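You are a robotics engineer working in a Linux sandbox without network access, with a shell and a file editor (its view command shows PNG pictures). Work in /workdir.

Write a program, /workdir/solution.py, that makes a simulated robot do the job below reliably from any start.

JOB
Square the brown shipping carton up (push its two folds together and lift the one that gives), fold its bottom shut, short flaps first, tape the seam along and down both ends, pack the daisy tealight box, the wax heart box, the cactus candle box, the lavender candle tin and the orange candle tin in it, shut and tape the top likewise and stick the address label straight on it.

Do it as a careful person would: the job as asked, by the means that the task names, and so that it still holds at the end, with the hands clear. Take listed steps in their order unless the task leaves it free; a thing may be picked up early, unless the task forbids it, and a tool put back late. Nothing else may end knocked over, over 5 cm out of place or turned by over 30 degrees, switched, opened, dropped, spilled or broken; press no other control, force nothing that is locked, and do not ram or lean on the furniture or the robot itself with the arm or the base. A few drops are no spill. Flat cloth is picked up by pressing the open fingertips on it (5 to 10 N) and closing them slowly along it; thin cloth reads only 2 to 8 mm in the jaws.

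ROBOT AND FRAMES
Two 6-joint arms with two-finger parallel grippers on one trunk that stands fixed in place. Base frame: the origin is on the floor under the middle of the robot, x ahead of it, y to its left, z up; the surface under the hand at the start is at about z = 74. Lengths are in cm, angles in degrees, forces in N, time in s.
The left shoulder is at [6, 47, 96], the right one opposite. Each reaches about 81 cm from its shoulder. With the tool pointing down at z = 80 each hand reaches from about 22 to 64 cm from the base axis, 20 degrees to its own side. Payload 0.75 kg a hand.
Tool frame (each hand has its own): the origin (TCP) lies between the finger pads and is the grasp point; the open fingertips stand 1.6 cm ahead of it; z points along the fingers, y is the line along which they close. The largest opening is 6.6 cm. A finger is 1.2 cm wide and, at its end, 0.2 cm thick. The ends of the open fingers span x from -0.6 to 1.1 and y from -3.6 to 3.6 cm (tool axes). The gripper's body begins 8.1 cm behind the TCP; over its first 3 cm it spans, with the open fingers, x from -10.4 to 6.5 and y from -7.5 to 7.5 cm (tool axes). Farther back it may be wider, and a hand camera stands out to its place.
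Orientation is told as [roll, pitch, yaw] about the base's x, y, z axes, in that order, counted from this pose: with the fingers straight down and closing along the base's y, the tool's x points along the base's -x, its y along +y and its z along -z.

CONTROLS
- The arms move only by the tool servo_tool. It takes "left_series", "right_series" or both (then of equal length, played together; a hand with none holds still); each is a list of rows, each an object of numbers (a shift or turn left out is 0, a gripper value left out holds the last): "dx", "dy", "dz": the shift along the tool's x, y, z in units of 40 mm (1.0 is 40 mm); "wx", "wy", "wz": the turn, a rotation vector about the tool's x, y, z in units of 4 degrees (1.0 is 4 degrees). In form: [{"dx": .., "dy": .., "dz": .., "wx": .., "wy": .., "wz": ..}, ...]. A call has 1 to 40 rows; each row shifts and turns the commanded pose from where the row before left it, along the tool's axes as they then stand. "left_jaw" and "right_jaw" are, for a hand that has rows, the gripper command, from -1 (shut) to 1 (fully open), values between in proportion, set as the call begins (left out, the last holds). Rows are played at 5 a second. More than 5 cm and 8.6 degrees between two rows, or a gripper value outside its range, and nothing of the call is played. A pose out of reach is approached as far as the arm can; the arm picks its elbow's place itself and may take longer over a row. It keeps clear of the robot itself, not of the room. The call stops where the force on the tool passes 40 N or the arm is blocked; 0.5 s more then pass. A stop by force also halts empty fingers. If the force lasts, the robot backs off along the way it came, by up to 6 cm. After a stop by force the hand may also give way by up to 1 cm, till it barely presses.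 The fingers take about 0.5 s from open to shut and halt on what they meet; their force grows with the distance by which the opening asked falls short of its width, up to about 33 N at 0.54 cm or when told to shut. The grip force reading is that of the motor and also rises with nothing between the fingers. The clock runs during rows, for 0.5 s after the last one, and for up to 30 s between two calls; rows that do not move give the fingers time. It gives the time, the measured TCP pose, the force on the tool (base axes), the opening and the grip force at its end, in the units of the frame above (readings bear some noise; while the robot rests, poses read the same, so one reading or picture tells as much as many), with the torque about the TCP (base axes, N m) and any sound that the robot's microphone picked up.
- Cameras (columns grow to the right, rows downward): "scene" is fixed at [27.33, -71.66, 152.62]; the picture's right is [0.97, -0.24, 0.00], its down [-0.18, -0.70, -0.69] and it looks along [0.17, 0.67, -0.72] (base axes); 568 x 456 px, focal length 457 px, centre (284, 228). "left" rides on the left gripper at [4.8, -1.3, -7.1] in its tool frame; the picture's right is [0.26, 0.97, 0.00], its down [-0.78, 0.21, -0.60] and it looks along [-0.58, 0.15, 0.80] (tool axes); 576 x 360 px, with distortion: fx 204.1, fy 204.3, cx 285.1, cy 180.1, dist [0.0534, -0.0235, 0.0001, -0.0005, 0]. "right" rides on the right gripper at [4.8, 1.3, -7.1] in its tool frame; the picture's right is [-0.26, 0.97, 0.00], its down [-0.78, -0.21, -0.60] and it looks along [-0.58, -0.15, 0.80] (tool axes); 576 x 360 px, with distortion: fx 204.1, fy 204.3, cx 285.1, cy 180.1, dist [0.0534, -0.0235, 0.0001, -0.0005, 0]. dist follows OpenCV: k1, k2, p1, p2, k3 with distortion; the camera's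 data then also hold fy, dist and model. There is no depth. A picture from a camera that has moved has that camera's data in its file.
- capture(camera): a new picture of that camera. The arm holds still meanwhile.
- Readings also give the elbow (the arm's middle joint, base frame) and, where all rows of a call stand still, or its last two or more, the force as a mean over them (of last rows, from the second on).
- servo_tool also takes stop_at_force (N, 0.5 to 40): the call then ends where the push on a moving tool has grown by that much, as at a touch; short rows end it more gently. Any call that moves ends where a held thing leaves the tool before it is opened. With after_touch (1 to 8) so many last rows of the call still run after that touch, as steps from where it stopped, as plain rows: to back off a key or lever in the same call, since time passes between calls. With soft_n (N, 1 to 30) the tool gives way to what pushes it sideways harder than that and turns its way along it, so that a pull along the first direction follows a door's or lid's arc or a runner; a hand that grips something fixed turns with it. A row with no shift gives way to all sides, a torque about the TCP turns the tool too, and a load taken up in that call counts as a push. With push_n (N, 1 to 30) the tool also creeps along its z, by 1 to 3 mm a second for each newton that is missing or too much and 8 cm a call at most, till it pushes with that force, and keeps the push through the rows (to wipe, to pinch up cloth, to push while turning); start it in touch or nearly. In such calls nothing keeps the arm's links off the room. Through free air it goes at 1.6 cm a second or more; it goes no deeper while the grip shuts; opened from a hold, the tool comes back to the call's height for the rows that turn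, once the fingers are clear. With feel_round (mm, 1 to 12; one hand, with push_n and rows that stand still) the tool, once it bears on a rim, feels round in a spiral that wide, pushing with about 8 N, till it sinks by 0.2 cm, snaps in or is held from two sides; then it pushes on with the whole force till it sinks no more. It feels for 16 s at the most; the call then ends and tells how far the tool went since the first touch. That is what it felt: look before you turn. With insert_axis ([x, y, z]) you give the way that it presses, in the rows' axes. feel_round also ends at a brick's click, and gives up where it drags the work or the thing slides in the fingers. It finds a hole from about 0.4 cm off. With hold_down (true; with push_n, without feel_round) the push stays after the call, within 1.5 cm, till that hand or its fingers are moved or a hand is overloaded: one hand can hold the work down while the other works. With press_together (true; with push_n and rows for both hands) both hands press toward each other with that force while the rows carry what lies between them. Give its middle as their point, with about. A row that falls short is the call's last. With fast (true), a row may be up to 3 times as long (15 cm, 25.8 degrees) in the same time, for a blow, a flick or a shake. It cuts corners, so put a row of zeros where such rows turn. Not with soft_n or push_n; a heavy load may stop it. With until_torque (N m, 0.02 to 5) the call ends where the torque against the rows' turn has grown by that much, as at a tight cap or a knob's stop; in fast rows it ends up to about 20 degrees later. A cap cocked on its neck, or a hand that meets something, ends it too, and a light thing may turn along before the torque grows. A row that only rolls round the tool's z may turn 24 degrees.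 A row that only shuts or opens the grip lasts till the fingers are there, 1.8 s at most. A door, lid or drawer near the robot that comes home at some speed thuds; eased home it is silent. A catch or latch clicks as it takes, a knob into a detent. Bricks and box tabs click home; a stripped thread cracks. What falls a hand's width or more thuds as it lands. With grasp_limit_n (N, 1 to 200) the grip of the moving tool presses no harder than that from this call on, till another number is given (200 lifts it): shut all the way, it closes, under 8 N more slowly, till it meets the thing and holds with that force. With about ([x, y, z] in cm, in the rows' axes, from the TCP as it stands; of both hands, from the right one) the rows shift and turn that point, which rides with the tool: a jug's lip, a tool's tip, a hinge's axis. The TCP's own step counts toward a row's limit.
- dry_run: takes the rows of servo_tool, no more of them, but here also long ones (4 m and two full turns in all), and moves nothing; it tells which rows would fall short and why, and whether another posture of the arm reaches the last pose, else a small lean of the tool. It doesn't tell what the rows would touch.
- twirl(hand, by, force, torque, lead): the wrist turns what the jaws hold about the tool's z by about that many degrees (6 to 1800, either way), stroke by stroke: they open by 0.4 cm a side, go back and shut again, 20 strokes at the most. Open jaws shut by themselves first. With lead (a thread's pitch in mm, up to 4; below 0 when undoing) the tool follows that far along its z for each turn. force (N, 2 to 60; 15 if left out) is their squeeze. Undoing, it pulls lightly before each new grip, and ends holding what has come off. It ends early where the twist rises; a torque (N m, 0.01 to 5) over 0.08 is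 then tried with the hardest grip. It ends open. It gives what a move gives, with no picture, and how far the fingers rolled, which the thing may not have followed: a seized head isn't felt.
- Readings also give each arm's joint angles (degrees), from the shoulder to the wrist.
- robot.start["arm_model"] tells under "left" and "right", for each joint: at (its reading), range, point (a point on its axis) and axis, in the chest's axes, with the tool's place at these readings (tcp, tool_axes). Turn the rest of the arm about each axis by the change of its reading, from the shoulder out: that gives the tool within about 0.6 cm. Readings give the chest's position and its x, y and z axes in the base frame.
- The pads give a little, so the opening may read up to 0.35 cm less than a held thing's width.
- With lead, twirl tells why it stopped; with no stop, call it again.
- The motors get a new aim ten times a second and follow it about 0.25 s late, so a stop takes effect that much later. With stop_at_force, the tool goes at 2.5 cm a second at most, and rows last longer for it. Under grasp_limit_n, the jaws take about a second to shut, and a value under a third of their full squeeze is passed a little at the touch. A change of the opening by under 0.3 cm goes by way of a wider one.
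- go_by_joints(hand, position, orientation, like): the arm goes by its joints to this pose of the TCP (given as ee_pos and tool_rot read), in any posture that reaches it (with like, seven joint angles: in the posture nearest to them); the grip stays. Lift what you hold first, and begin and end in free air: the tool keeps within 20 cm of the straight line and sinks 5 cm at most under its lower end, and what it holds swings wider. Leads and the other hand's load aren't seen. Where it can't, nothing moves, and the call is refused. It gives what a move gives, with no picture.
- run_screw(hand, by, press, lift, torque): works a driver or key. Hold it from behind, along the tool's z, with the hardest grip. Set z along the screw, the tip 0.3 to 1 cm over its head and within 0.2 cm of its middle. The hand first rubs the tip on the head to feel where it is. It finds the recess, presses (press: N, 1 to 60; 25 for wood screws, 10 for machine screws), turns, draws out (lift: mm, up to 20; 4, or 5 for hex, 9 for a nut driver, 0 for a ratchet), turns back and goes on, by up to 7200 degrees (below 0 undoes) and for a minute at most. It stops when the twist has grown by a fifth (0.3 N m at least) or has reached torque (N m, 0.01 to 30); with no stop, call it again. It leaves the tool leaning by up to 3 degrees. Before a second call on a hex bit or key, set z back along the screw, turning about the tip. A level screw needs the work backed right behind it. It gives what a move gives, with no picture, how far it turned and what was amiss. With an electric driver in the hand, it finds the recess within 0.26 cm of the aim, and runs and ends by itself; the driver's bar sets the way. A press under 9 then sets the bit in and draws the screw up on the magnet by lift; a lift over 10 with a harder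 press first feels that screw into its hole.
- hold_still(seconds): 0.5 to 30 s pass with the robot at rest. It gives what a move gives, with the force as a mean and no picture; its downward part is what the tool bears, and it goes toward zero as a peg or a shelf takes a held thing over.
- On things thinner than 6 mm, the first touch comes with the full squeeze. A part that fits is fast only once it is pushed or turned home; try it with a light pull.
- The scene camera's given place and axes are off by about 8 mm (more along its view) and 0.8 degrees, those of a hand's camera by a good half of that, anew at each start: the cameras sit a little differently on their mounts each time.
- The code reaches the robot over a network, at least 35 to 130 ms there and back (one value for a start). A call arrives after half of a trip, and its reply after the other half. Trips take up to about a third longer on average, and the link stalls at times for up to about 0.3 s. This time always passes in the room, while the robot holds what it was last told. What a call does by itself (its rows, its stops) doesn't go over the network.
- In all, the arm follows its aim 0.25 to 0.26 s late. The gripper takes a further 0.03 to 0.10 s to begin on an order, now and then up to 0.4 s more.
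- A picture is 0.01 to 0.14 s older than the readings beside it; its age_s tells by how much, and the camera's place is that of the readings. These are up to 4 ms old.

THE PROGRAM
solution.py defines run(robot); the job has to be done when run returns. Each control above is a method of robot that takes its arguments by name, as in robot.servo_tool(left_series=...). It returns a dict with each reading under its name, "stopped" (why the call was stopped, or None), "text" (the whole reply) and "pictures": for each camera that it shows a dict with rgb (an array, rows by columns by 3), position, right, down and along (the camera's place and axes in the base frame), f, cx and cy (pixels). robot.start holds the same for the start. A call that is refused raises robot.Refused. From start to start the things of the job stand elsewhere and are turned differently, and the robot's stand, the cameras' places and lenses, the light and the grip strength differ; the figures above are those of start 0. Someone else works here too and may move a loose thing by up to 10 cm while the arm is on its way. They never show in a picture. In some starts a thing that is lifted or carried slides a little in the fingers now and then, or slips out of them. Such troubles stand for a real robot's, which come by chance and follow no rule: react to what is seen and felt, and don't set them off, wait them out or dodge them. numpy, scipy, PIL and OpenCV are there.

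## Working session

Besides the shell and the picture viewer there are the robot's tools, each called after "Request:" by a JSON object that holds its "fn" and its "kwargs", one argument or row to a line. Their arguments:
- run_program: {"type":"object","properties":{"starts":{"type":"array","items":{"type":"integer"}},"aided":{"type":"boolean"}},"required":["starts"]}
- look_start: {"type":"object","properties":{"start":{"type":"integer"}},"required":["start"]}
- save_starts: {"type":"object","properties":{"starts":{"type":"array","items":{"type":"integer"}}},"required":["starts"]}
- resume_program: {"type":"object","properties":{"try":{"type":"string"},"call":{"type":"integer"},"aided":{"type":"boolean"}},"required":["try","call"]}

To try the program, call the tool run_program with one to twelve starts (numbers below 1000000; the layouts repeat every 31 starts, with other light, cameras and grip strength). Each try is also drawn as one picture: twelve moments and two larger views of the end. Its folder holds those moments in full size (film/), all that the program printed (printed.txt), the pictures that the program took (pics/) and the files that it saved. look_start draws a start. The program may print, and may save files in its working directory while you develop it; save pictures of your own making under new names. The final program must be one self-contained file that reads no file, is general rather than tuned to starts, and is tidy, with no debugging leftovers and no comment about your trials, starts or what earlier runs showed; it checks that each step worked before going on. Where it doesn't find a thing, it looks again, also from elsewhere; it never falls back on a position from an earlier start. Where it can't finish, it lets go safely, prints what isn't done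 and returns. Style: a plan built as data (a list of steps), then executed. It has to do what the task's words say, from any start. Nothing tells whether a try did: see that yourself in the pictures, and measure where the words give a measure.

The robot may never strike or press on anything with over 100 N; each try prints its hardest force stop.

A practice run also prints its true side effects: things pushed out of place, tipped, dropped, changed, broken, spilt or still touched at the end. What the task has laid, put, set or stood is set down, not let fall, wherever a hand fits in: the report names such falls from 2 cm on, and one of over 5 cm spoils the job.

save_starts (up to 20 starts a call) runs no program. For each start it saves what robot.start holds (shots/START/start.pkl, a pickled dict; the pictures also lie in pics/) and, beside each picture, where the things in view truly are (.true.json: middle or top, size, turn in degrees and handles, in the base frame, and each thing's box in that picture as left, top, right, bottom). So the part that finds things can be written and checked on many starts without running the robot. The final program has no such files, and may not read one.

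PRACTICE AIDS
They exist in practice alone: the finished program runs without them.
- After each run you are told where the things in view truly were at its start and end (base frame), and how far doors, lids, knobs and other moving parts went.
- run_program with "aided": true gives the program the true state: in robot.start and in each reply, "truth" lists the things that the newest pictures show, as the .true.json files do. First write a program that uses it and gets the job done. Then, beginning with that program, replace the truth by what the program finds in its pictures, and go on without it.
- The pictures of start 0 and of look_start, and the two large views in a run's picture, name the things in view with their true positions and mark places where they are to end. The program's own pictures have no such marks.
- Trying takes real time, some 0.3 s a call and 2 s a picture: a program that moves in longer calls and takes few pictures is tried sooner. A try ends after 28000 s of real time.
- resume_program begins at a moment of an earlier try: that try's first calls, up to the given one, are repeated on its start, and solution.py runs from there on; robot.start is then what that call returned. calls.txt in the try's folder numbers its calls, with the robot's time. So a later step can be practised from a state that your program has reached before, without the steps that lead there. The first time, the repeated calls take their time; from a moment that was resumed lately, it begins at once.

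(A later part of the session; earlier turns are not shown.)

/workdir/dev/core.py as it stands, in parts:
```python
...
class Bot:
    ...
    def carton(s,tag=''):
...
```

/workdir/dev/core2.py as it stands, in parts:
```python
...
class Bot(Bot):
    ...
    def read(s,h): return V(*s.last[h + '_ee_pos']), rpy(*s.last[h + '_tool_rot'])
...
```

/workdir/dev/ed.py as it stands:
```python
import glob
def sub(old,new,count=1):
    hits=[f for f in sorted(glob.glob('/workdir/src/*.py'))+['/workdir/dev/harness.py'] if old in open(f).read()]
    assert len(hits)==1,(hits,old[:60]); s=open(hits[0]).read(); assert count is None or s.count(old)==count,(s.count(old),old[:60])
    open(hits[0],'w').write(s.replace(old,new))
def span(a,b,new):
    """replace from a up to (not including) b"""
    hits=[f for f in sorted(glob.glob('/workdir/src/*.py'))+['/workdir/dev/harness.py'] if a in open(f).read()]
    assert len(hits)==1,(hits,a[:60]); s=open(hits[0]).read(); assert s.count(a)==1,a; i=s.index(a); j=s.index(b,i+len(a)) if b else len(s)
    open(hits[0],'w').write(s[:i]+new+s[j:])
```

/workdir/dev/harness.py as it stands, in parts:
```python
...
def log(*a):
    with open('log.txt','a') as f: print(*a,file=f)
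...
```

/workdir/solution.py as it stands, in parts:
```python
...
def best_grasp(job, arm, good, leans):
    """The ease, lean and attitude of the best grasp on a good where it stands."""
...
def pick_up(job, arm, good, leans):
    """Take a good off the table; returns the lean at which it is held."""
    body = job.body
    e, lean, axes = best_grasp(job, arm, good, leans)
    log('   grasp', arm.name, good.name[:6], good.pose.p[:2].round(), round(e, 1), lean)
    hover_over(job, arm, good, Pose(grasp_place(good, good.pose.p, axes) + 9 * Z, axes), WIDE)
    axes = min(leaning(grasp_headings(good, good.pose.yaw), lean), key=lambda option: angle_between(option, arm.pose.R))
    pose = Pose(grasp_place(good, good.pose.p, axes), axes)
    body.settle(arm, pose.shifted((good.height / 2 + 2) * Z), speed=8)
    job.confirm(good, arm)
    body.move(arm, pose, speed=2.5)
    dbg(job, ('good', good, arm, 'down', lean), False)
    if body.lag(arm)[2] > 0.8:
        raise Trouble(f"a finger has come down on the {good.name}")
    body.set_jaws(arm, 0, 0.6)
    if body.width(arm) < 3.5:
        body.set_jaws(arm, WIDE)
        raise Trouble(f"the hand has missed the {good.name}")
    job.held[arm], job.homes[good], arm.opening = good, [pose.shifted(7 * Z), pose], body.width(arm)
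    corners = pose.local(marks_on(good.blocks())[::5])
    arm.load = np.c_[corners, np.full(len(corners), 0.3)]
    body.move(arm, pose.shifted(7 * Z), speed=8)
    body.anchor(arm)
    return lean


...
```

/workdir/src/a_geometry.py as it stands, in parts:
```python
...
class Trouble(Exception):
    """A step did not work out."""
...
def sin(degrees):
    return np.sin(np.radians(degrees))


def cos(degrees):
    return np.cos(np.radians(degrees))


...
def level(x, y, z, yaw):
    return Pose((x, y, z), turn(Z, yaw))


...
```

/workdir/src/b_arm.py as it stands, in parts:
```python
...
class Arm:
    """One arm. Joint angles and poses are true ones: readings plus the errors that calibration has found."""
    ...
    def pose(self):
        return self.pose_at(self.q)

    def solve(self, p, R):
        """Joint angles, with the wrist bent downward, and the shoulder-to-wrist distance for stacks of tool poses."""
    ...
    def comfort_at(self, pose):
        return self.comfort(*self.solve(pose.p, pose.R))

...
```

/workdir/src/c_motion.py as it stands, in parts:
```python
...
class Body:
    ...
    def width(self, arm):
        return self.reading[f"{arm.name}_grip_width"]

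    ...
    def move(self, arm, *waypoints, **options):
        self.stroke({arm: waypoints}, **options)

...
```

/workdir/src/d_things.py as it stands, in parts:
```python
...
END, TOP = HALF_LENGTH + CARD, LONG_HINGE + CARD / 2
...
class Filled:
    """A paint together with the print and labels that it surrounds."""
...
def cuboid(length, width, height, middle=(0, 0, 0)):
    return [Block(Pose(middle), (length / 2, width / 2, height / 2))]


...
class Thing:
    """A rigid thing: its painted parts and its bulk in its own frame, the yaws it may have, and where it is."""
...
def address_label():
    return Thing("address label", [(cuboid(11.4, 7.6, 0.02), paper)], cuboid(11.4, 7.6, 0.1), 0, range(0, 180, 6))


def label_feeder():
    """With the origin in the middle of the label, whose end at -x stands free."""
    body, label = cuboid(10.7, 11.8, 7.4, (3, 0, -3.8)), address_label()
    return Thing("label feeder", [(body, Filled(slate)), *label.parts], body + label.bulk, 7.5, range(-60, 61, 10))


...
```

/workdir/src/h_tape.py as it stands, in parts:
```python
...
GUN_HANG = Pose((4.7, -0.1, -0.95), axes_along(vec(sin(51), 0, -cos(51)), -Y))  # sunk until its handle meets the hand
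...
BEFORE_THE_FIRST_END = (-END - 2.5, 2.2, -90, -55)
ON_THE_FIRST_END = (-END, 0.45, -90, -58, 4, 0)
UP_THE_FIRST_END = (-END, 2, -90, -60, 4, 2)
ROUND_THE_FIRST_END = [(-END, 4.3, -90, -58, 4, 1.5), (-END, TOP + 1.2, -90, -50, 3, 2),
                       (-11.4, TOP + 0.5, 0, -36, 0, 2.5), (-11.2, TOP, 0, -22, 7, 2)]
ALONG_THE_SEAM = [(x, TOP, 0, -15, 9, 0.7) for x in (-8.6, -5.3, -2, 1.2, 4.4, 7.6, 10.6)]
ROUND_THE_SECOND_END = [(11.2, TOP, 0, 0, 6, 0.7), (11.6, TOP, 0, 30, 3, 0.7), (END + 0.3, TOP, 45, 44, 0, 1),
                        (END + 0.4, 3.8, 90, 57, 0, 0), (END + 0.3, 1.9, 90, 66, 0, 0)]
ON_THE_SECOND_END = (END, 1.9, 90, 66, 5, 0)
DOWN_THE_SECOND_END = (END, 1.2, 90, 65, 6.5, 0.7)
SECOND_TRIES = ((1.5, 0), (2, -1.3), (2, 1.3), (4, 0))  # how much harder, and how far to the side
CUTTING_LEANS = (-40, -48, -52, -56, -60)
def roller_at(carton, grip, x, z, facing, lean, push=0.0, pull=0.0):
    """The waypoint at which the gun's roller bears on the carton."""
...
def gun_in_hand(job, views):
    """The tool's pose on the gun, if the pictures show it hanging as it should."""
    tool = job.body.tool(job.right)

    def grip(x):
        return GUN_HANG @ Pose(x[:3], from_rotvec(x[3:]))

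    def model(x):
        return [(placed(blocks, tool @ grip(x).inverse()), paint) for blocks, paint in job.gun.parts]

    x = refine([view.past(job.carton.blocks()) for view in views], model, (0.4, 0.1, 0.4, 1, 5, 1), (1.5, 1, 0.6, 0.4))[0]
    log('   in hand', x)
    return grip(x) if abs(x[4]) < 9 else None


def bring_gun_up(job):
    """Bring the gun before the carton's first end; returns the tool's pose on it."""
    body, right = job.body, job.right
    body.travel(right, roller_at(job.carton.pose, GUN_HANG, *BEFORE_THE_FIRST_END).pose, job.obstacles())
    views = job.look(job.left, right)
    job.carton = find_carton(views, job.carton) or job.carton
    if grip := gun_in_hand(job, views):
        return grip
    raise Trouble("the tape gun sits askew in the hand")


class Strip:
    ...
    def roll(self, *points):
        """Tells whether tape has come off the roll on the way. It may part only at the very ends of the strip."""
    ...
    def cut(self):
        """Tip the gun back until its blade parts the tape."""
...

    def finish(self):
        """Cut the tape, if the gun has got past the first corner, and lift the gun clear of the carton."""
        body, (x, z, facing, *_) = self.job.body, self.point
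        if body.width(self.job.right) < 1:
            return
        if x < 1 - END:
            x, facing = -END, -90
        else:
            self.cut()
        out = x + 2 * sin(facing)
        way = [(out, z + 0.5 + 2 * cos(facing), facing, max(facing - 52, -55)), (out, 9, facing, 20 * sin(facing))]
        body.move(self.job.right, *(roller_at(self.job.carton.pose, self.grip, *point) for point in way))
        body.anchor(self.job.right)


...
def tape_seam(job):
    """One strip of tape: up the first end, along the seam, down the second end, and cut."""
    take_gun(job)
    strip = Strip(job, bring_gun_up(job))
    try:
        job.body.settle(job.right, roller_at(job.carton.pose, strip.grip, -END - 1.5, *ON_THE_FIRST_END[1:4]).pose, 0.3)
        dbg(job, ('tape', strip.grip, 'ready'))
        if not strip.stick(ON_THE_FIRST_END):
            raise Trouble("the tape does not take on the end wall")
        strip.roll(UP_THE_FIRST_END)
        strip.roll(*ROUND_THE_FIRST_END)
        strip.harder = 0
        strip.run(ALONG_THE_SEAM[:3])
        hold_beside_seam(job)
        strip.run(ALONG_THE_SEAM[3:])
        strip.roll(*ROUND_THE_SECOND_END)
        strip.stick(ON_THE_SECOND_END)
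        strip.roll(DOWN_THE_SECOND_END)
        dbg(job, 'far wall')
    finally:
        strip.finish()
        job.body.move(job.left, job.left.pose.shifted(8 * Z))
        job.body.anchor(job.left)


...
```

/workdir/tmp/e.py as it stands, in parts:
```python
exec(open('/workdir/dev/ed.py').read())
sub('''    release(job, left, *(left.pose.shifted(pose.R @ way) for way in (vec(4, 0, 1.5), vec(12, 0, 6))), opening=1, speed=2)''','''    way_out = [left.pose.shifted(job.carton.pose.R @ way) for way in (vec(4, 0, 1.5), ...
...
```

View /workdir/tmp/a.png

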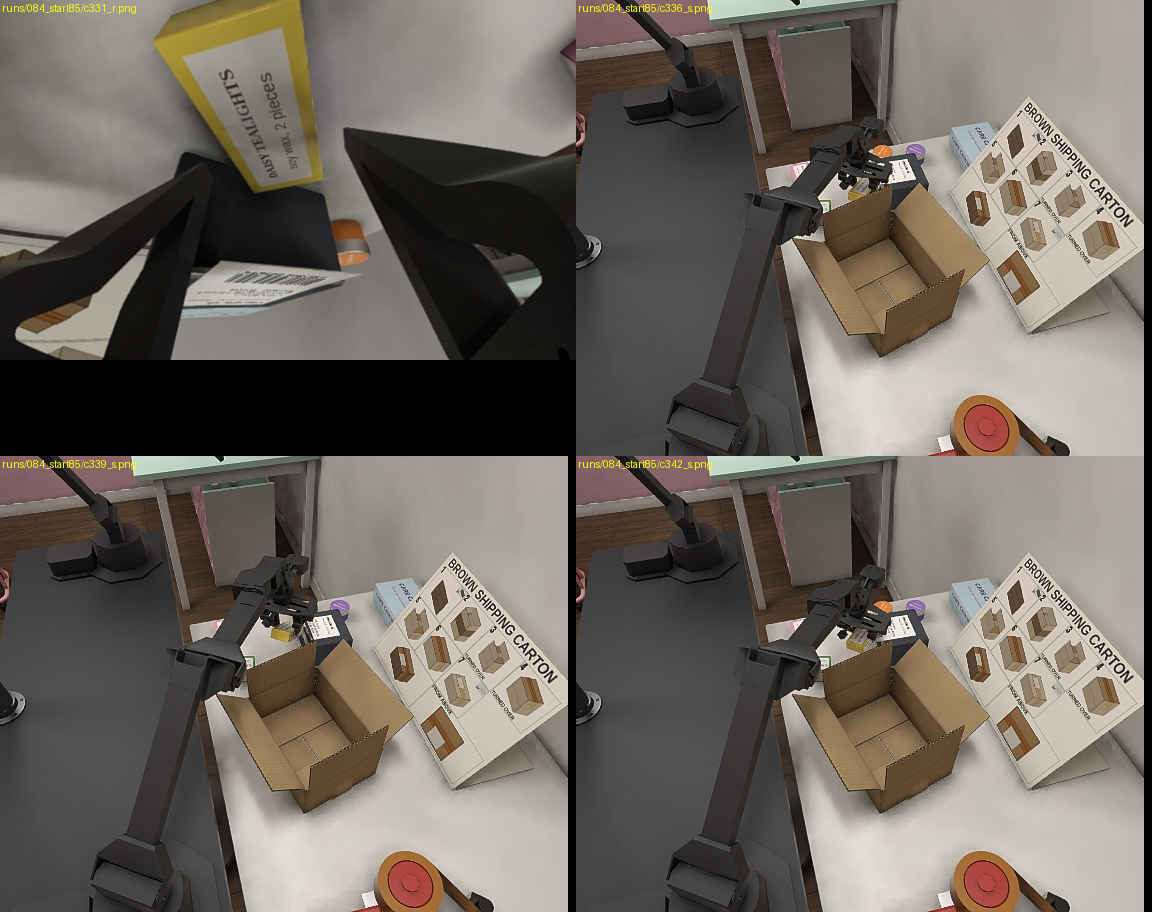

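```bash
cd /workdir && cat runs/0{78,79,80,81,82,84}_*/log.txt | grep -E '^   grasp' | awk '{print $(NF-1)}' | sort -n | uniq -c | head -20 | tr '\n' ';'; echo; cat runs/0{78,79,80,81,82,84}_*/log.txt | grep -E '^   spot' | awk '{m=$(NF-1)<$NF?$(NF-1):$NF; print m}' | sort -n | uniq -c | head -20 | tr '\n' ';'; cat src/g_carton.py
```

```text
      1 -0.8;      1 -0.3;      1 -0.1;      1 0.4;      2 0.6;      1 0.7;      5 0.8;      2 0.9;      4 1.0;      4 1.1;      4 1.2;      6 1.3;    141 1.4;    250 1.5;
      2 0.3;      2 0.6;      2 0.7;      2 0.8;      1 0.9;      3 1.0;      3 1.1;     12 1.2;     18 1.3;     84 1.4;    101 1.5;# ---------------------------------------------------------------------------------------------------------------------
# Handling the carton
# ---------------------------------------------------------------------------------------------------------------------

WORKING_PLACE, PACKING_PLACE = (-17, 129), (-21, 105)  # y and yaw
OVERFOLD = 131


class Squaring:
    """How the hands open the lying carton.

    A flat carton only buckles open if the fold that stays down is stopped at its very bottom. So the shut left hand
    stands on the table a little way off that fold, and the open right hand pushes the carton up to it by the other.
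    """

    def __init__(self, job, carton, clutter):
        self.left, self.right, self.carton = job.left, job.right, carton
        corner = carton.pose(HALF_WIDTH * sin(carton.skew) - HALF_LENGTH + 1, 0, 0)
        self.ground = level(*corner[:2], TABLE, carton.pose.yaw)
        self.along, self.first = self.ground.R[:, 0], 90 - carton.skew
        self.keys, self.attitudes, self.ease = (min(self.first, 89), 90, 110, OVERFOLD), {}, AMPLE
        slanted = [axes_along(-sin(lean) * self.along - cos(lean) * Z, side * self.along) @ turn(Y, aside)
                   for lean in range(36, 46, 3) for side in SIDES for aside in (0, -8, 8)]
        upright = astride(self.ground.R[:, 1], Z, (0,))
        for arm, options, opening in ((job.left, np.array(slanted), SHUT), (job.right, upright, WIDE)):
            stages = [Stage(self.place(arm, folds[arm], options), options, clutter + shape.blocks())
                      for shape, folds in map(self.opened, self.keys)]
            self.attitudes[arm], ease = choose_attitudes(arm, stages, opening)
            self.ease = min(self.ease, ease + 0.9 * (arm is job.left))
        for poses in (self.hands(self.first, -2), self.hands(OVERFOLD, 1.6)):
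            self.ease = min(self.ease, *(arm.comfort_at(pose) for arm, pose in poses.items()))
        clutter = [block for block in clutter if block is not TABLE_TOP]
        left, right = (arm.obstacle(arm.solve(pose.p, pose.R)[0], opening)
                       for (arm, pose), opening in zip(self.hands(self.first, -2).items(), (SHUT, WIDE)))
        self.ease = min(self.ease, gap_to(clutter, left.centres, left.radii), gap_to(clutter, right.centres, right.radii - 1),
                        gap_to(clutter, marks_on(self.opened(90)[0].blocks()), 1))
        middle = level(*carton.pose.p, carton.pose.yaw)
        self.room = [Block(middle, (22.3, 14.3, 9)), Block(middle @ Pose((21, 0, 0)), (6, 3.5, 9)), left]

    def opened(self, angle):
        """The carton opened to an angle, and the places at its folds where the hands bear on it."""
        base = self.ground @ Pose(R=turn(Y, -max(angle - 90, 0)))
        middle = vec(HALF_LENGTH - HALF_WIDTH * cos(angle), 0, CARD + HALF_WIDTH * sin(angle))
        folds = {self.left: base(2 * HALF_LENGTH, 0, 0),
                 self.right: base(2 * HALF_WIDTH * vec(-cos(angle), 0, sin(angle))) - 0.5 * Z}
        return self.carton.at(base @ Pose(middle, turn(X, -90)), skew=90 - angle), folds

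    def place(self, arm, fold, axes):
        return np.where(Z, touching(fold, Z, axes), touching(fold, -arm.sign * self.along, axes))

    def hands(self, angle, squeeze, lift=0.0, slack=0.0):
        """The tools' poses: the right one squeezing toward the left one, and that one standing off by some slack."""
        folds = self.opened(angle)[1]
        folds[self.right] += squeeze * unit(folds[self.left] - folds[self.right])
        folds[self.left] += slack * self.along
        axes = {arm: attitude_at(angle, self.keys, self.attitudes[arm]) for arm in folds}
        return {arm: Pose(self.place(arm, folds[arm] + lift * Z, axes[arm]), axes[arm]) for arm in folds}

    def pressing(self, angle, force, squeeze=0.0):
        """The left hand bears on the table; its arm is braced only where it is soft, at its waist."""
        poses = self.hands(angle, squeeze)
        sideways = unit(np.cross(Z, poses[self.left].p - self.left.shoulder))
        return {self.left: Press(poses[self.left], -force * (self.along @ sideways) * sideways - 6 * Z),
                self.right: Press(poses[self.right], force * self.along)}

    def buckle(self, body):
        """Push the folds of the flat carton together and lift the right one; tells whether the carton has opened."""
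        first = self.first
        body.together(self.hands(first, -2, 0.3), self.pressing(first, 0, -2), speed=3.5)
        if body.lag(self.left)[2] > 0.6:
            raise Trouble("the left hand does not get down to the table")
        body.together(*(self.pressing(angle, 13) for angle in (first, first + 10)), speed=2, dwell=2.4)
        body.together(*(self.pressing(angle, 9) for angle in (first + 18, 28, 36)), speed=2)
        log('   popped', *(body.lag(a).round(1) for a in body.arms))
        return -1.5 < (body.lag(self.left) - body.lag(self.right)) @ self.along < 1.2


def best_squaring(job):
    """The squaring at the nearest place where both hands can work the flat carton's folds, with few goods in the way."""
    carton, best = job.carton, (np.inf, None)
    fixed = job.obstacles(carton, TABLE_TOP, *job.goods)
    moves = lattice((3, 0, -3, -6, -9), (-6, -3, 0, 3, 6, 9, 12), (-16, -8, 0, 8, 16, 24))
    efforts = np.linalg.norm(moves * (1, 1, 0.3), axis=1) / 10 + 0.6 * moves.any(1)
    for move, effort in zip(moves[efforts.argsort()], np.sort(efforts)):
        shifted = carton.at(nudged(carton.pose, move))
        effort += max(job.edge + 10 - shifted.pose.p[0], 0)
        if effort < best[0] and not (move.any() and gap_to(fixed, marks_on(shifted.blocks()), 1) < 0):
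            work = Squaring(job, shifted, fixed + [TABLE_TOP])
            effort += 4 * max(0.55 - work.ease, 0)
            effort += 0.7 * sum(gap_to(work.room, marks_on(good.blocks()), 0) < 0 for good in job.goods)
            best = min(best, (effort, work), key=lambda option: option[0])
    log('   squaring place', round(best[0], 1), round(best[1].ease, 1), (best[1].carton.pose.p - carton.pose.p)[:2], round(best[1].carton.pose.yaw - carton.pose.yaw))
    return best[1]


def slide_flat_carton(job):
    """If the flat carton lies awkwardly, draw it over the table with the fingertips of both hands."""
    body = job.body
    for _ in range(3):
        job.survey_carton()
        if not job.carton.flat:
            return
        way = [level(*carton.pose.p[:2], TABLE + 1, carton.pose.yaw) for carton in (job.carton, best_squaring(job).carton)]
        if np.allclose(way[0](X), way[1](X)):
            return
        paths = {}
        for arm, along in ((job.left, 16), (job.right, -7)):
            options = ATTITUDES[ATTITUDES[:, 2, 2] < -0.4]
            slant = options[:, 2, 2] + 4 * options[:, 2, 0] ** 2
            spots = [pose(along, 0, 0) for pose in way]
            stages = [Stage(touching(spot, Z, options), options, job.obstacles(), slant) for spot in spots]
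            (first, last), e = choose_attitudes(arm, stages, SHUT)
            log('   slide', round(e, 1))
            body.travel(arm, touch(spots[0] + 3 * Z, Z, first).pose, job.obstacles(), SHUT)
            drawn = touch(spots[1], Z, last, 7)
            paths[arm] = [touch(spots[0], Z, first), touch(spots[0], Z, first, 7),
                          Press(drawn.pose, drawn.force + 3 * unit(spots[1] - spots[0] + 1e-6)), drawn.pose,
                          drawn.pose.shifted(4 * Z)]
        job.confirm_carton()
        body.stroke(paths, speed=3)
        job.carton = job.carton.at(way[1] @ way[0].inverse() @ job.carton.pose)
        dbg(job, 'slid')
    job.survey_carton()


def square_up(job):
    """Push the two folds together and lift the right one; then fold on past square, so that the creases take a set."""
    if job.carton.standing or abs(job.carton.skew) < 15:
        return
    body, work = job.body, Squaring(job, job.carton, job.obstacles(job.carton))
    first, hands = work.first, work.hands
    log('   ease', round(work.ease, 2))
    for arm, opening in ((job.left, 0), (job.right, WIDE)):
        body.travel(arm, hands(first, -2, 5)[arm], job.obstacles(), opening)
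    job.confirm_carton()
    if job.carton.flat:
        job.carton = work.opened(36)[0]
        if not any(work.buckle(body) for _ in range(3)):
            raise Trouble("the carton has stayed flat")
        first = 40
    else:
        body.together(hands(first, -2, 0.3), work.pressing(first, 0, -2), speed=3.5)
    body.together(*(hands(angle, 1.6) for angle in np.linspace(first, OVERFOLD, 22)), dwell=8)
    dbg(job, 'over')
    body.together(*(hands(angle, 1) for angle in np.linspace(OVERFOLD, 90, 10)), hands(84, -1, 0.5, 1), hands(84, -2, 5, 2))
    job.carton = work.opened(84)[0]
    job.survey_carton()
    if abs(job.carton.skew) > 22:
        raise Trouble("the carton has not stayed open")


def place_for(job, y, yaw):
    """A pose for the carton within reach of both hands, far enough from the table's edge."""
    farther = max(job.edge - 31, 0)
    return level(40 + farther, y, TABLE, yaw - 0.7 * farther)


def way_of(carton, goal, roll, hold, clutter):
    """The carton, squared, at the key moments of being lifted, rolled about its x, carried and set down at a goal."""
    start = replace(carton, skew=0.0).resting()
    swing = wrap(goal.yaw - start.pose.yaw)
    end = start.at(Pose(goal.p, turn(Z, swing) @ start.pose.R @ turn(X, roll))).resting()
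    aloft = []
    for share in np.linspace(0, 1, 3 + abs(roll) // 18):
        advance = min(share * (1 + abs(roll) // 180), 1)
        spot = start.pose(hold) + advance * (end.pose(hold) - start.pose(hold))
        axes = turn(Z, swing * advance) @ start.pose.R @ turn(X, roll * share)
        for gap in (2.5, 4.5, 6.5, 9) if roll else (0.3,):
            key = start.at(Pose(spot - axes @ hold, axes)).resting(gap)
            if gap_to(clutter, marks_on(key.blocks()), 0) > 1:
                break
        aloft.append(key)
    heights = vec(*(key.pose(hold)[2] for key in aloft))
    arch = np.minimum(np.maximum.accumulate(heights), np.maximum.accumulate(heights[::-1])[::-1])
    return [carton, *(key.at(key.pose.shifted(rise * Z)) for key, rise in zip(aloft, arch - heights)), end]


class WallHold:
    """How a hand bears on its end wall while the carton is carried. Fingers that lean far over would slip."""

    def __init__(self, arm, way, hold, clutter, opening, options):
        self.arm, self.hold, self.opening = arm, hold, opening
        keys = (way[0], *way, way[-1])
        self.poses = [key.pose for key in keys]
        self.standoff, stages = 1.8 + 3 * abs(sin(way[0].skew)), []
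        for index, key in enumerate(keys):
            point, normal = self.spot(index)
            attitudes = options(key.pose.R)
            lean = np.degrees(np.arccos(np.minimum(-attitudes[..., 2] @ normal, 1)))
            stages.append(Stage(touching(point, normal, attitudes), attitudes, clutter + replace(key, skew=0.0).blocks(),
                                (np.maximum(lean - 20, 0) / 10) ** 2))
        self.attitudes, ease = choose_attitudes(arm, stages, opening)
        squareness = min(arm.sign * axes[:, 2] @ pose.R[:, 0] for axes, pose in zip(self.attitudes, self.poses))
        self.merit = min(ease, 1.1) + 5 * squareness
        self.e = round(float(ease), 1), round(float(np.degrees(np.arccos(squareness))))

    def spot(self, index):
        """Where the fingertips are at a moment of the way, and the wall's normal. They begin and end clear of it."""
        pose, gap = self.poses[index], self.standoff * (index in (0, len(self.poses) - 1))
        return pose(self.hold - self.arm.sign * (END + gap) * X), -self.arm.sign * pose.R[:, 0]

    def waypoint(self, index, force=0.0):
        return touch(*self.spot(index), self.attitudes[index], force)


def carry(job, goal, rolls=(0,), hold=vec(0, 0, 1.5), force=7.0):
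    """Carry the carton between the hands to a goal, rolling it on the way by the handiest of the given angles.

    The open right hand steers one end wall with both fingertips; the shut left one is the pivot at the other.
    """
    body, left, right, clutter = job.body, job.left, job.right, job.obstacles(job.carton)
    options = []
    for way in (way_of(job.carton, goal, roll, hold, clutter) for roll in rolls):
        for line in turn(X, (0, -20, 20, 180, 160, 200))[..., 1]:
            leaning = turn(line, np.arange(-40, 41, 5)) @ axes_along(X, line)
            options.append((way, WallHold(right, way, hold, clutter, WIDE, lambda axes: axes @ leaning)))
    way, steering = max(options, key=lambda option: option[1].merit)
    pivot = WallHold(left, way, hold, clutter, SHUT, lambda axes: ATTITUDES[ATTITUDES[..., 2] @ axes[:, 0] < -cos(42)])
    log('   carry', goal.p[:2], [o[1].e for o in options], steering.e, pivot.e)

    def hands(index, push=0.0):
        return {grip.arm: grip.waypoint(index, push) for grip in (steering, pivot)}

    def spread():
        return (body.lag(left) - body.lag(right)) @ unit(left.pose.p - right.pose.p)

    for grip in (steering, pivot):
        body.travel(grip.arm, grip.waypoint(0).pose, job.obstacles(), grip.opening)
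    job.confirm_carton()
    body.together(hands(1), hands(1, force), speed=2.5)
    dbg(job, 'held')
    holding = spread()
    for part in np.array_split(np.arange(2, len(way) + 1), len(way) // 4):
        body.together(*(hands(index, force) for index in part), speed=7)
        log('   spread', round(spread() - holding, 2)) if abs(spread() - holding) > 0.4 else None
        if spread() < holding - 0.9:
            raise Trouble("the carton has slipped from between the hands")
    job.carton = way[-1]
    dbg(job, 'down')
    body.together(hands(len(way)), hands(len(way) + 1), speed=2.5)


def bring_to(job, place):
    """See that the carton stands square at its place, and push it there if it does not."""
    goal = place_for(job, *place)
    for attempt in range(4):
        job.survey_carton()
        if not job.carton.standing:
            raise Trouble("the carton has fallen on its side")
        if (np.linalg.norm((job.carton.pose.p - goal.p)[:2]) < 1.3 and abs(job.carton.pose.yaw - goal.yaw) < 3
                and abs(job.carton.skew) < 7 + 4 * attempt):
            return
        carry(job, goal, force=7.0 if job.goods[0] in job.wanted else 10.0)
    raise Trouble("the carton does not stay in its place")


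def stand_bottom_up(job):
    if not job.carton.standing:
        carry(job, place_for(job, *WORKING_PLACE), (90,), vec(0, 0, 0))
    bring_to(job, WORKING_PLACE)


def see_which_way_up(job):
    """With its bottom shut, the carton has much the same outline on any side; the tape's ends tell how it lies."""
    for swerve in (0, 40, 40):
        views = job.survey_carton(swerve, outward=1.2)
        shapes = [fit_carton(views, job.carton.rolled(angle), 0)[1] for angle in (0, 90, 180, 270)]
        shown = [max(taped(views, shape.pose, *line).mean() for line in TAPE_ENDS) for shape in shapes]
        log('   way up', shown)
        if np.diff(sorted(shown))[-1] >= 0.5:
            job.carton = shapes[np.argmax(shown)]
            return
    raise Trouble("the ends of the bottom's tape are not to be seen")


def turn_upright(job):
    for _ in range(5):
        if job.carton.lower == CLOSED:
            return bring_to(job, WORKING_PLACE)
        see_which_way_up(job)
        pose = job.carton.pose
        if roll := 90 * round(atan2(pose.R[2, 1], -pose.R[2, 2]) / 90):
            carry(job, place_for(job, *PACKING_PLACE), (roll,) if roll % 180 else (-180, 180), vec(0, 0, -1.5), 9.0)
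        else:
            job.carton = Carton(pose @ Pose(R=turn(X, 180)), 0.0, STRAIGHT, CLOSED)
    raise Trouble("the carton does not turn with the hands")


class FlapPair:
    """Two opposite flaps, pushed by both hands at once so that the light carton stays where it is."""

    def __init__(self, job, hands, course, along=0.0, standoff=2.2, in_halves=False):
        """hands: for each arm, (flap, opening). course: the flaps' angles with the distances from the crease."""
        self.job, self.hands, self.along = job, hands, along
        self.angles, self.radii = np.array(course, float).T
        self.way = np.sign(self.angles[-1] - self.angles[0])
        self.keys = np.linspace(self.angles[0], self.angles[-1], 6)
        self.moments = [(self.keys[0], standoff), *((key, 0) for key in self.keys)]
        self.poses, self.ease = {}, []
        for arm in (job.left, job.right) if in_halves else (job.left, job.right, job.left):
            self.poses[arm] = self.plan(arm, None if in_halves else job.body.other(arm))
        log('   flaps', np.round(self.ease, 1), *([round(np.degrees(np.arcsin(p.R[:, 2] @ job.carton.pose.R[:, 0]))) for p in P[::2]] for P in self.poses.values()))

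    def plan(self, arm, other):
        """A hand's poses, first clear of its flap and then on it.

        Until the other hand's are known, it keeps to its own half. Hands that lean opposite ways would spin the carton.
        """
        job, (flap, opening) = self.job, self.hands[arm]
        wall = job.carton.wall(flap).R
        options = ATTITUDES if opening == SHUT else astride(wall[:, 1], Z, range(-90, 91, 5))
        stages = []
        for index, (angle, gap) in enumerate(self.moments):
            point, normal = self.spot(flap, angle, gap)
            cost = 40 * np.maximum(options[..., 2] @ normal + sin(24 if self.way > 0 else 8), 0)
            rival = Block(Pose(job.carton.pose(self.along, 0, 30), wall), (0, 22, 22))
            if other in self.poses:
                theirs = self.poses[other][index]
                rival = other.obstacle(other.solve(theirs.p, theirs.R)[0], self.hands[other][1])
                cost += 4 * (self.way < 0) * ((options[..., 2] - theirs.R[:, 2]) @ wall[:, 1]) ** 2
            obstacles = [rival, *job.obstacles(job.carton), *self.carton_at(angle).blocks()]
            stages.append(Stage(touching(point, normal, options), options, obstacles, cost))
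        attitudes, ease = choose_attitudes(arm, stages, opening)
        self.ease.append(ease)
        return [touch(*self.spot(flap, *moment), axes).pose for moment, axes in zip(self.moments, attitudes)]

    def carton_at(self, angle):
        moved = [flap for flap, _ in self.hands.values()]
        carton = self.job.carton
        return replace(carton, upper=tuple(angle if i in moved else carton.upper[i] for i in range(4)))

    def spot(self, flap, angle, gap=0.0):
        """Where a hand pushes on a flap, and the normal there. A flap that hangs outward is raised by its edge."""
        frame = self.carton_at(angle).flap(flap)
        if self.way > 0 > angle:
            frame = frame @ Pose((0, 0, FLAP), turn(Y, angle)) @ Pose((0, 0, -FLAP))
        radius = np.interp(self.way * angle, self.way * self.angles, self.radii)
        point = frame(self.way * (CARD / 2 + gap), 0, radius) + self.along * self.job.carton.pose.R[:, 0]
        return point, self.way * frame.R[:, 0]

    def waypoint(self, arm, angle, force=0.0):
        axes = attitude_at(self.way * angle, self.way * self.keys, [pose.R for pose in self.poses[arm][1:]])
        return touch(*self.spot(self.hands[arm][0], angle), axes, force)

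    def reached(self, arm):
        """The angle to which a hand has pushed its flap."""
        hinge = self.carton_at(0).flap(self.hands[arm][0])
        x, _, z = hinge.local(self.job.body.tool(arm)(lattice((-0.35, 0.85), (0,), (FINGERTIP,)))).T
        return self.way * (self.way * atan2(-x, z) + atan2(CARD / 2, np.hypot(x, z))).max()

    def approach(self):
        for arm, (_, opening) in self.hands.items():
            self.job.body.travel(arm, self.poses[arm][0], self.job.obstacles(), opening)
        self.job.confirm_carton()

    def push(self, angles, force=0.0, **options):
        paths = {arm: [self.waypoint(arm, angle, force) for angle in angles] for arm in self.hands}
        self.job.body.stroke(paths, **options)


def fold_short_flaps(job, deepest):
    """Fold the short flaps well into the carton, so that they stay about level when they are let go."""
    body = job.body
    pair = FlapPair(job, {job.left: (0, WIDE), job.right: (1, WIDE)}, [(0, 7), (45, 6.5), (90, 5.5), (deepest, 3.8)])
    pair.approach()
    pair.push(np.linspace(0, deepest, 20))
    for force in (3, 6, 9):
        if short := [arm for arm in body.arms if pair.reached(arm) < deepest - 2]:
            body.stroke({arm: [pair.waypoint(arm, deepest, force)] for arm in short})
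    body.wait(7)
    reached = [pair.reached(arm) for arm in body.arms]
    dbg(job, f'short over {np.round(reached)}')
    pair.push(np.linspace(deepest, 65, 7))
    body.together({arm: arm.pose @ Pose((0, 0, -7)) for arm in body.arms})
    job.carton = replace(pair.carton_at(SET * deepest), skew=0.0)
    if min(reached) < 130:
        raise Trouble("a short flap has not gone far enough down")


def fold_long_flaps(job):
    """Fold the long flaps shut, and leave the left hand holding both down with a finger on either side of the seam."""
    bring_to(job, WORKING_PLACE)
    body, left, right, pose = job.body, job.left, job.right, job.carton.pose
    first = min(*job.carton.upper[2:], -3)
    course = [(first, 6.5), (5, 7.3), (40, 7.3), (90, 6.3)]
    pair = FlapPair(job, {left: (3, SHUT), right: (2, WIDE)}, course, along=4, in_halves=True)
    pair.approach()
    pair.push(np.linspace(first, 45, 12), force=3)
    for force in (6, 10, None):  # the flaps may have to ride up over the corners of the short ones
        angle = np.mean([pair.reached(arm) for arm in body.arms])
        dbg(job, f'long before {force}: {angle:.0f}', False)
        if angle > 33:
            break
        if force is None:
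            raise Trouble("the long flaps jam on the short ones")
        pair.push([angle + 10], force, dwell=1.6)
    pair.push(np.linspace(50, 88, 7), force=2)
    pair.push([90], force=4)
    dbg(job, 'long shut')
    job.carton = replace(job.carton, upper=CLOSED)
    if max(body.lag(arm)[2] for arm in body.arms) > 1.2:
        raise Trouble("the long flaps do not lie flat")
    options = np.concatenate([astride(pose.R @ turn(Z, slant)[:, 1], Z, range(-60, 61, 5)) for slant in (-40, -30, -20)])
    spot = pose(7.5, 0, TOP)
    ease, q = body.ease(left, touching(spot + 1.5 * Z, Z, options), options, job.obstacles(), WIDE)
    axes = options[(np.minimum(ease, 1) - np.abs(q - left.q).max(1) / 150).argmax()]
    log('   straddle', ease.max().round(1), angle_between(axes, left.pose.R).round())
    body.move(left, touch(pose(7, -2.5, TOP + 0.8), Z, axes), touch(pose(7.5, -1.4, TOP + 0.8), Z, axes), speed=3.5)
    body.set_jaws(left, WIDE)
    body.move(left, touch(spot + 0.6 * Z, Z, axes), touch(spot, Z, axes, 10), speed=2)
    body.move(right, right.pose @ Pose((0, 0, -7)))
    body.anchor(right)
    dbg(job, 'straddled')


def open_wide(job):
    """Bend the long top flaps outward, to make room for the hand."""
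    course = [(angle, 6.2) for angle in (0, -30, -60, -90)]
    pair = FlapPair(job, {job.left: (3, SHUT), job.right: (2, SHUT)}, course, along=3, standoff=1.4)
    pair.approach()
    pair.push(np.linspace(0, -90, 10), dwell=4)
    dbg(job, 'splayed')
    job.body.together({arm: arm.pose.shifted(9 * Z - 2 * arm.pose.R[:, 2]) for arm in job.body.arms})
    job.carton = pair.carton_at(-52)
    bring_to(job, PACKING_PLACE)
    if max(job.carton.upper[2:]) > -35:
        raise Trouble("the long flaps have sprung back up")
```

```bash
cd /workdir && cat > tmp/reach.py <<'E'
exec(open('/workdir/dev/rr.py').read())
arm=Arm('right')
pts=[BEFORE_THE_FIRST_END,ON_THE_FIRST_END,UP_THE_FIRST_END,*ROUND_THE_FIRST_END,*ALONG_THE_SEAM,*ROUND_THE_SECOND_END,ON_THE_SECOND_END,DOWN_THE_SECOND_END,(END+1,2.2,90,66,0,0)]
for x,y in ((40,-17),(41.3,-17),(40,-15.7),(40,-18.3),(42,-17),(43,-17)):
  print(x,y)
  for yaw in (122,125,128,131,134,137):
    P=level(x,y,74+13.55,yaw)
    o=''
    for zc in (74+13.55,74+5.4):
      P=level(x,y,zc,yaw)
      r=[arm.solve(w.pose.p,w.pose.R) for w in (roller_at(P,GUN_HANG,*p) for p in pts)]
      q=np.array([a for a,_ in r]); s=np.array([b for _,b in r])
      o+=f' | s {s.max():.1f}@{s.argmax()} first {s[:4].max():.1f} q2 {q[:,1].max():.0f} q3 {q[:,2].max():.0f} q4 {np.abs(q[:,3]).max():.0f} q5 {q[:,4].min():.0f}..{q[:,4].max():.0f}@{q[:,4].argmax()} q6 {np.abs(q[:,5]).max():.0f}'
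    print('  ',yaw,o)
E
python3 tmp/reach.py
```

```text
40 -17
   122  | s 61.9@21 first 50.5 q2 70 q3 98 q4 75 q5 44..104@21 q6 50 | s 61.0@21 first 49.4 q2 77 q3 111 q4 73 q5 29..102@21 q6 60
   125  | s 60.1@21 first 52.4 q2 62 q3 97 q4 73 q5 45..101@21 q6 48 | s 59.2@21 first 51.5 q2 65 q3 110 q4 71 q5 29..97@21 q6 57
   128  | s 58.3@21 first 54.4 q2 53 q3 97 q4 72 q5 45..97@21 q6 45 | s 57.4@21 first 53.5 q2 58 q3 110 q4 71 q5 30..93@21 q6 54
   131  | s 56.5@21 first 56.3 q2 47 q3 97 q4 72 q5 46..94@21 q6 42 | s 55.6@21 first 55.4 q2 54 q3 110 q4 72 q5 32..90@21 q6 51
   134  | s 58.2@0 first 58.2 q2 53 q3 97 q4 72 q5 47..94@0 q6 39 | s 57.3@0 first 57.3 q2 58 q3 110 q4 72 q5 33..90@2 q6 51
   137  | s 60.1@0 first 60.1 q2 61 q3 96 q4 73 q5 49..99@0 q6 40 | s 59.2@0 first 59.2 q2 64 q3 109 q4 73 q5 34..94@0 q6 51
41.3 -17
   122  | s 61.9@21 first 51.7 q2 70 q3 96 q4 75 q5 44..103@21 q6 48 | s 61.0@21 first 50.7 q2 77 q3 109 q4 73 q5 29..101@21 q6 58
   125  | s 60.1@21 first 53.7 q2 62 q3 95 q4 73 q5 45..100@21 q6 46 | s 59.2@21 first 52.7 q2 65 q3 108 q4 71 q5 30..96@21 q6 55
   128  | s 58.3@21 first 55.6 q2 53 q3 95 q4 72 q5 46..96@21 q6 43 | s 57.4@21 first 54.7 q2 58 q3 108 q4 72 q5 31..92@21 q6 52
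   131  | s 57.6@0 first 57.6 q2 50 q3 95 q4 72 q5 47..93@21 q6 40 | s 56.7@0 first 56.7 q2 57 q3 108 q4 72 q5 32..89@21 q6 49
   134  | s 59.5@0 first 59.5 q2 58 q3 94 q4 73 q5 48..96@0 q6 38 | s 58.6@0 first 58.6 q2 62 q3 107 q4 73 q5 34..91@0 q6 50
   137  | s 61.3@0 first 61.3 q2 69 q3 94 q4 73 q5 50..102@0 q6 39 | s 60.5@0 first 60.5 q2 73 q3 107 q4 74 q5 34..97@0 q6 50
40 -15.7
   122  | s 63.1@21 first 50.1 q2 70 q3 97 q4 75 q5 44..104@21 q6 50 | s 62.3@21 first 49.0 q2 77 q3 110 q4 73 q5 29..102@21 q6 60
   125  | s 61.4@21 first 52.1 q2 69 q3 96 q4 74 q5 45..103@21 q6 48 | s 60.5@21 first 51.1 q2 74 q3 109 q4 72 q5 29..100@21 q6 57
   128  | s 59.6@21 first 54.1 q2 58 q3 95 q4 72 q5 45..99@21 q6 45 | s 58.7@21 first 53.1 q2 62 q3 108 q4 71 q5 30..95@21 q6 54
   131  | s 57.8@21 first 56.0 q2 51 q3 95 q4 72 q5 46..95@21 q6 42 | s 56.9@21 first 55.1 q2 56 q3 108 q4 72 q5 31..91@21 q6 51
   134  | s 58.0@0 first 58.0 q2 52 q3 95 q4 72 q5 47..93@0 q6 39 | s 57.1@0 first 57.1 q2 58 q3 108 q4 72 q5 33..89@21 q6 50
   137  | s 59.9@0 first 59.9 q2 60 q3 95 q4 73 q5 48..97@0 q6 39 | s 59.0@0 first 59.0 q2 63 q3 108 q4 73 q5 34..92@0 q6 50
40 -18.3
   122  | s 60.6@21 first 50.9 q2 68 q3 99 q4 74 q5 44..104@21 q6 50 | s 59.7@21 first 49.8 q2 67 q3 113 q4 71 q5 29..99@21 q6 60
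   125  | s 58.8@21 first 52.8 q2 55 q3 99 q4 72 q5 45..99@21 q6 48 | s 57.9@21 first 51.8 q2 60 q3 112 q4 71 q5 29..95@21 q6 57
   128  | s 57.0@21 first 54.7 q2 49 q3 99 q4 72 q5 45..96@21 q6 45 | s 56.1@21 first 53.8 q2 54 q3 112 q4 71 q5 31..92@21 q6 54
   131  | s 56.6@0 first 56.6 q2 48 q3 99 q4 72 q5 47..93@21 q6 42 | s 55.7@0 first 55.7 q2 55 q3 112 q4 72 q5 32..90@21 q6 52
   134  | s 58.5@0 first 58.5 q2 54 q3 98 q4 72 q5 48..96@0 q6 41 | s 57.6@0 first 57.6 q2 59 q3 111 q4 73 q5 34..91@2 q6 52
   137  | s 60.3@0 first 60.3 q2 63 q3 98 q4 73 q5 49..101@0 q6 41 | s 59.5@0 first 59.5 q2 66 q3 111 q4 74 q5 34..95@0 q6 53
42 -17
   122  | s 61.9@21 first 52.3 q2 70 q3 95 q4 75 q5 45..103@21 q6 47 | s 61.1@21 first 51.3 q2 77 q3 108 q4 73 q5 29..100@21 q6 57
   125  | s 60.1@21 first 54.3 q2 62 q3 94 q4 73 q5 45..99@21 q6 44 | s 59.2@21 first 53.4 q2 65 q3 107 q4 72 q5 30..95@21 q6 54
   128  | s 58.3@21 first 56.3 q2 53 q3 94 q4 72 q5 46..95@21 q6 42 | s 57.4@21 first 55.4 q2 58 q3 107 q4 72 q5 31..92@21 q6 50
   131  | s 58.2@0 first 58.2 q2 53 q3 94 q4 72 q5 47..93@0 q6 38 | s 57.4@0 first 57.4 q2 59 q3 107 q4 73 q5 33..89@21 q6 49
   134  | s 60.1@0 first 60.1 q2 62 q3 93 q4 73 q5 49..98@0 q6 38 | s 59.3@0 first 59.3 q2 65 q3 106 q4 73 q5 34..92@0 q6 49
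   137  | s 62.0@0 first 62.0 q2 72 q3 93 q4 74 q5 50..102@3 q6 38 | s 61.2@0 first 61.2 q2 77 q3 106 q4 75 q5 35..99@0 q6 50
43 -17
   122  | s 62.0@21 first 53.3 q2 70 q3 93 q4 74 q5 45..102@21 q6 46 | s 61.1@21 first 52.3 q2 77 q3 106 q4 73 q5 30..100@21 q6 55
   125  | s 60.1@21 first 55.3 q2 62 q3 92 q4 73 q5 46..98@21 q6 43 | s 59.3@21 first 54.3 q2 65 q3 105 q4 72 q5 31..94@21 q6 52
   128  | s 58.3@21 first 57.3 q2 53 q3 92 q4 72 q5 47..94@21 q6 40 | s 57.4@21 first 56.4 q2 58 q3 105 q4 72 q5 32..91@21 q6 48
   131  | s 59.2@0 first 59.2 q2 56 q3 92 q4 73 q5 48..94@0 q6 36 | s 58.3@0 first 58.3 q2 61 q3 105 q4 73 q5 33..89@0 q6 48
   134  | s 61.1@0 first 61.1 q2 69 q3 91 q4 73 q5 49..100@0 q6 37 | s 60.3@0 first 60.3 q2 71 q3 104 q4 74 q5 35..95@0 q6 48
   137  | s 63.0@0 first 63.0 q2 72 q3 91 q4 74 q5 50..102@3 q6 37 | s 62.2@0 first 62.2 q2 80 q3 104 q4 75 q5 35..99@3 q6 49
```

```bash
cd /workdir && for r in runs/082_* runs/084_*; do echo -n "$r: "; grep -B12 'tape ready' $r/log.txt | grep -E '^   carton|ready' | grep -B1 ready | grep carton | awk '{printf "%s %s %s | ", $3,$4,$5}'; echo; done
```

```text
runs/082_start54: 
runs/082_start55: [ 39.5 -17.1] | [ 40.5 -16.7] | [ 40.4 -16.7] | 
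runs/082_start56: [ 39.9 -17.1] | [ 40.4 -16.6] | 
runs/082_start57: [ 40. -17.5] | [ 40.5 -16.9] | 
runs/082_start58: [ 39.9 -18. | [ 40.3 -17.1] | 
runs/082_start59: [ 39.7 -17.6] | [ 40.3 -17.1] | 
runs/082_start60: [ 39.7 -17. | [ 39.2 -17. | 
runs/082_start61: [ 39.7 -16.9] | [ 40. -16.8] | 
runs/084_start62: [ 39.7 -17.4] | [ 40. -16.9] | 
runs/084_start65: [ 40.1 -16.6] | [ 39.6 -17. | [ 39.5 -16.9] | 
runs/084_start71: [ 39.3 -17.2] | [ 40.3 -16.9] | 
runs/084_start72: [ 39.7 -17.4] | [ 39.6 -17.4] | [ 39.7 -17.4] | [ 40.5 -17. | 
runs/084_start75: [ 39.9 -17.2] | [ 39.9 -17.2] | [ 39.3 -17.3] | 
runs/084_start82: [ 40.8 -17.1] | [ 40.4 -16.9] | [ 40.4 -16.9] | 
runs/084_start83: [ 40.3 -16.9] | [ 39.5 -17.2] | 
runs/084_start85: [ 40.1 -17.3] | 
```

```bash
cd /workdir && python3 - <<'E'
exec(open('/workdir/dev/ed.py').read())
sub('''    body, label = cuboid(10.7, 11.8, 7.4, (3, 0, -3.8)), address_label()
    return Thing("label feeder", [(body, Filled(slate)), *label.parts], body + label.bulk, 7.5, range(-60, 61, 10))''',
'''    body, under_label = cuboid(10.7, 11.8, 7.4, (3, 0, -3.8)), cuboid(11.4, 7.6, 7.6, (0, 0, -3.75))
    return Thing("label feeder", [(body, Filled(slate)), *address_label().parts], body + under_label, 7.5,
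                 range(-60, 61, 10))''')
sub('''    e, lean, axes = best_grasp(job, arm, good, leans)
    log('   grasp', arm.name, good.name[:6], good.pose.p[:2].round(), round(e, 1), lean)
''','''    ease, lean, axes = best_grasp(job, arm, good, leans)
    log('   grasp', arm.name, good.name[:6], good.pose.p[:2].round(), round(ease, 1), lean)
    if ease < -0.5:
        raise Trouble(f"there is no room to take the {good.name}")
''')
sub('(-17, 129), (-21, 105)','(-17, 131), (-21, 105)')
sub('''UP_THE_FIRST_END = (-END, 2, -90, -60, 4, 2)
ROUND_THE_FIRST_END = [(-END, 4.3, -90, -58, 4, 1.5),''','''UP_THE_FIRST_END = [(-END, 1.5, -90, -60, 6, 2), (-END, 3.7, -90, -60, 6, 2)]
ROUND_THE_FIRST_END = [(-END, 4.4, -90, -58, 4, 1.5),''')
sub('strip.roll(UP_THE_FIRST_END)','strip.roll(*UP_THE_FIRST_END)')
sub('''    if grip := gun_in_hand(job, views):
        return grip
    raise Trouble("the tape gun sits askew in the hand")
''','''    grip = gun_in_hand(job, views)
    if min(right.comfort_at(roller_at(job.carton.pose, grip, *point).pose) for point in FARTHEST_POINTS) < 0:
        raise Trouble("the carton has turned too far for the tape gun to reach both its ends")
    return grip
''')
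sub('''    """The tool's pose on the gun, if the pictures show it hanging as it should."""''','''    """The tool's pose on the gun, as the pictures show it."""''')
sub('''    return grip(x) if abs(x[4]) < 9 else None
''','''    if abs(x[4]) > 9:
        raise Trouble("the tape gun sits askew in the hand")
    return grip(x)
''')
sub('''SECOND_TRIES =''','''FARTHEST_POINTS = (*UP_THE_FIRST_END, ON_THE_SECOND_END, DOWN_THE_SECOND_END)
SECOND_TRIES =''')
span('''    def finish(self):''','''        body.move(self.job.right, *(roller_at(self.job.carton.pose''','''    def finish(self):
        """Cut the tape, if the gun has got to the second end, and lift the gun clear; elsewhere that tears the tape."""
        body, (x, z, facing, *_) = self.job.body, self.point
        if body.width(self.job.right) < 1:
            return
        if facing > 0:
            self.cut()
        elif x < 1 - END:
            x, facing = -END, -90
        out = x + 2 * sin(facing)
        way = [(out, z + 0.5 + 2 * cos(facing), facing, np.interp(facing, (-90, 0, 90), (-55, -15, 38))),
               (out, 9 + 7 * cos(facing), facing, 20 * sin(facing))]
''')
E
sed -n '/def finish/,/body.anchor/p' src/h_tape.py; for r in 65 72 82; do grep -E 'mark.*tape the|TROUBLE' runs/084_start$r/log.txt | cut -c1-120; done; cat dev/m34; (time dev/m34 5 27) 2>&1 | tail -40 | cut -c1-200
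```

```text
    def finish(self):
        """Cut the tape, if the gun has got to the second end, and lift the gun clear; elsewhere that tears the tape."""
        body, (x, z, facing, *_) = self.job.body, self.point
        if body.width(self.job.right) < 1:
            return
        if facing > 0:
            self.cut()
        elif x < 1 - END:
            x, facing = -END, -90
        out = x + 2 * sin(facing)
        way = [(out, z + 0.5 + 2 * cos(facing), facing, np.interp(facing, (-90, 0, 90), (-55, -15, 38))),
               (out, 9 + 7 * cos(facing), facing, 20 * sin(facing))]
        body.move(self.job.right, *(roller_at(self.job.carton.pose, self.grip, *point) for point in way))
        body.anchor(self.job.right)
== mark 132 t=331.3 cpu=28 next 8: tape the bottom
#320 !!TROUBLE the wax heart box has been moved pack/hand_over/shift_good/pick_up/confirm  d=[ 0.   0.2 -0. ] dyaw=-0 ti
== mark 570 t=1196.6 cpu=85 next 21: tape the top
#595 !!TROUBLE the tape has parted tape_seam/roll  d=[ 0.2  0.1 -0. ] dyaw=1 tilt 90 lW 90 rW 90 B:?,?,?,? T:88,88,53,53
== mark 633 t=1334.5 cpu=92 next 21: tape the top
== mark 146 t=340.0 cpu=21 next 8: tape the bottom
#167 !!TROUBLE the tape has parted tape_seam/roll  d=[-0.  -0.4  0. ] dyaw=1 tilt 90 lW 89 rW 89 B:92,93,79,79 T:?,?,?,?
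== mark 205 t=465.2 cpu=31 next 8: tape the bottom
#228 !!TROUBLE the tape has parted tape_seam/roll  d=[-0.1 -0.5  0. ] dyaw=1 tilt 90 lW 89 rW 89 B:92,93,79,79 T:?,?,?,?
== mark 266 t=592.0 cpu=40 next 8: tape the bottom
== mark 686 t=1376.7 cpu=88 next 21: tape the top
== mark 172 t=385.4 cpu=22 next 8: tape the bottom
== mark 584 t=1151.6 cpu=73 next 21: tape the top
#608 !!TROUBLE the tape has parted tape_seam/run/stick/roll  d=[ 0.7  0.7 -0. ] dyaw=-0 tilt 90 lW 90 rW 90 B:?,?,?,? T:
== mark 647 t=1289.1 cpu=79 next 21: tape the top
cd /workdir; (python3 dev/mock3.py $1 $2 $(seq 0 15) > tmp/m1.txt 2>&1 & python3 dev/mock3.py $1 $2 $(seq 16 30) > tmp/m2.txt 2>&1; wait); cat tmp/m1.txt tmp/m2.txt
Still running in the background as job /tmp/bash_jobs.1000/c5b58799dc5a (pid 18050).
```

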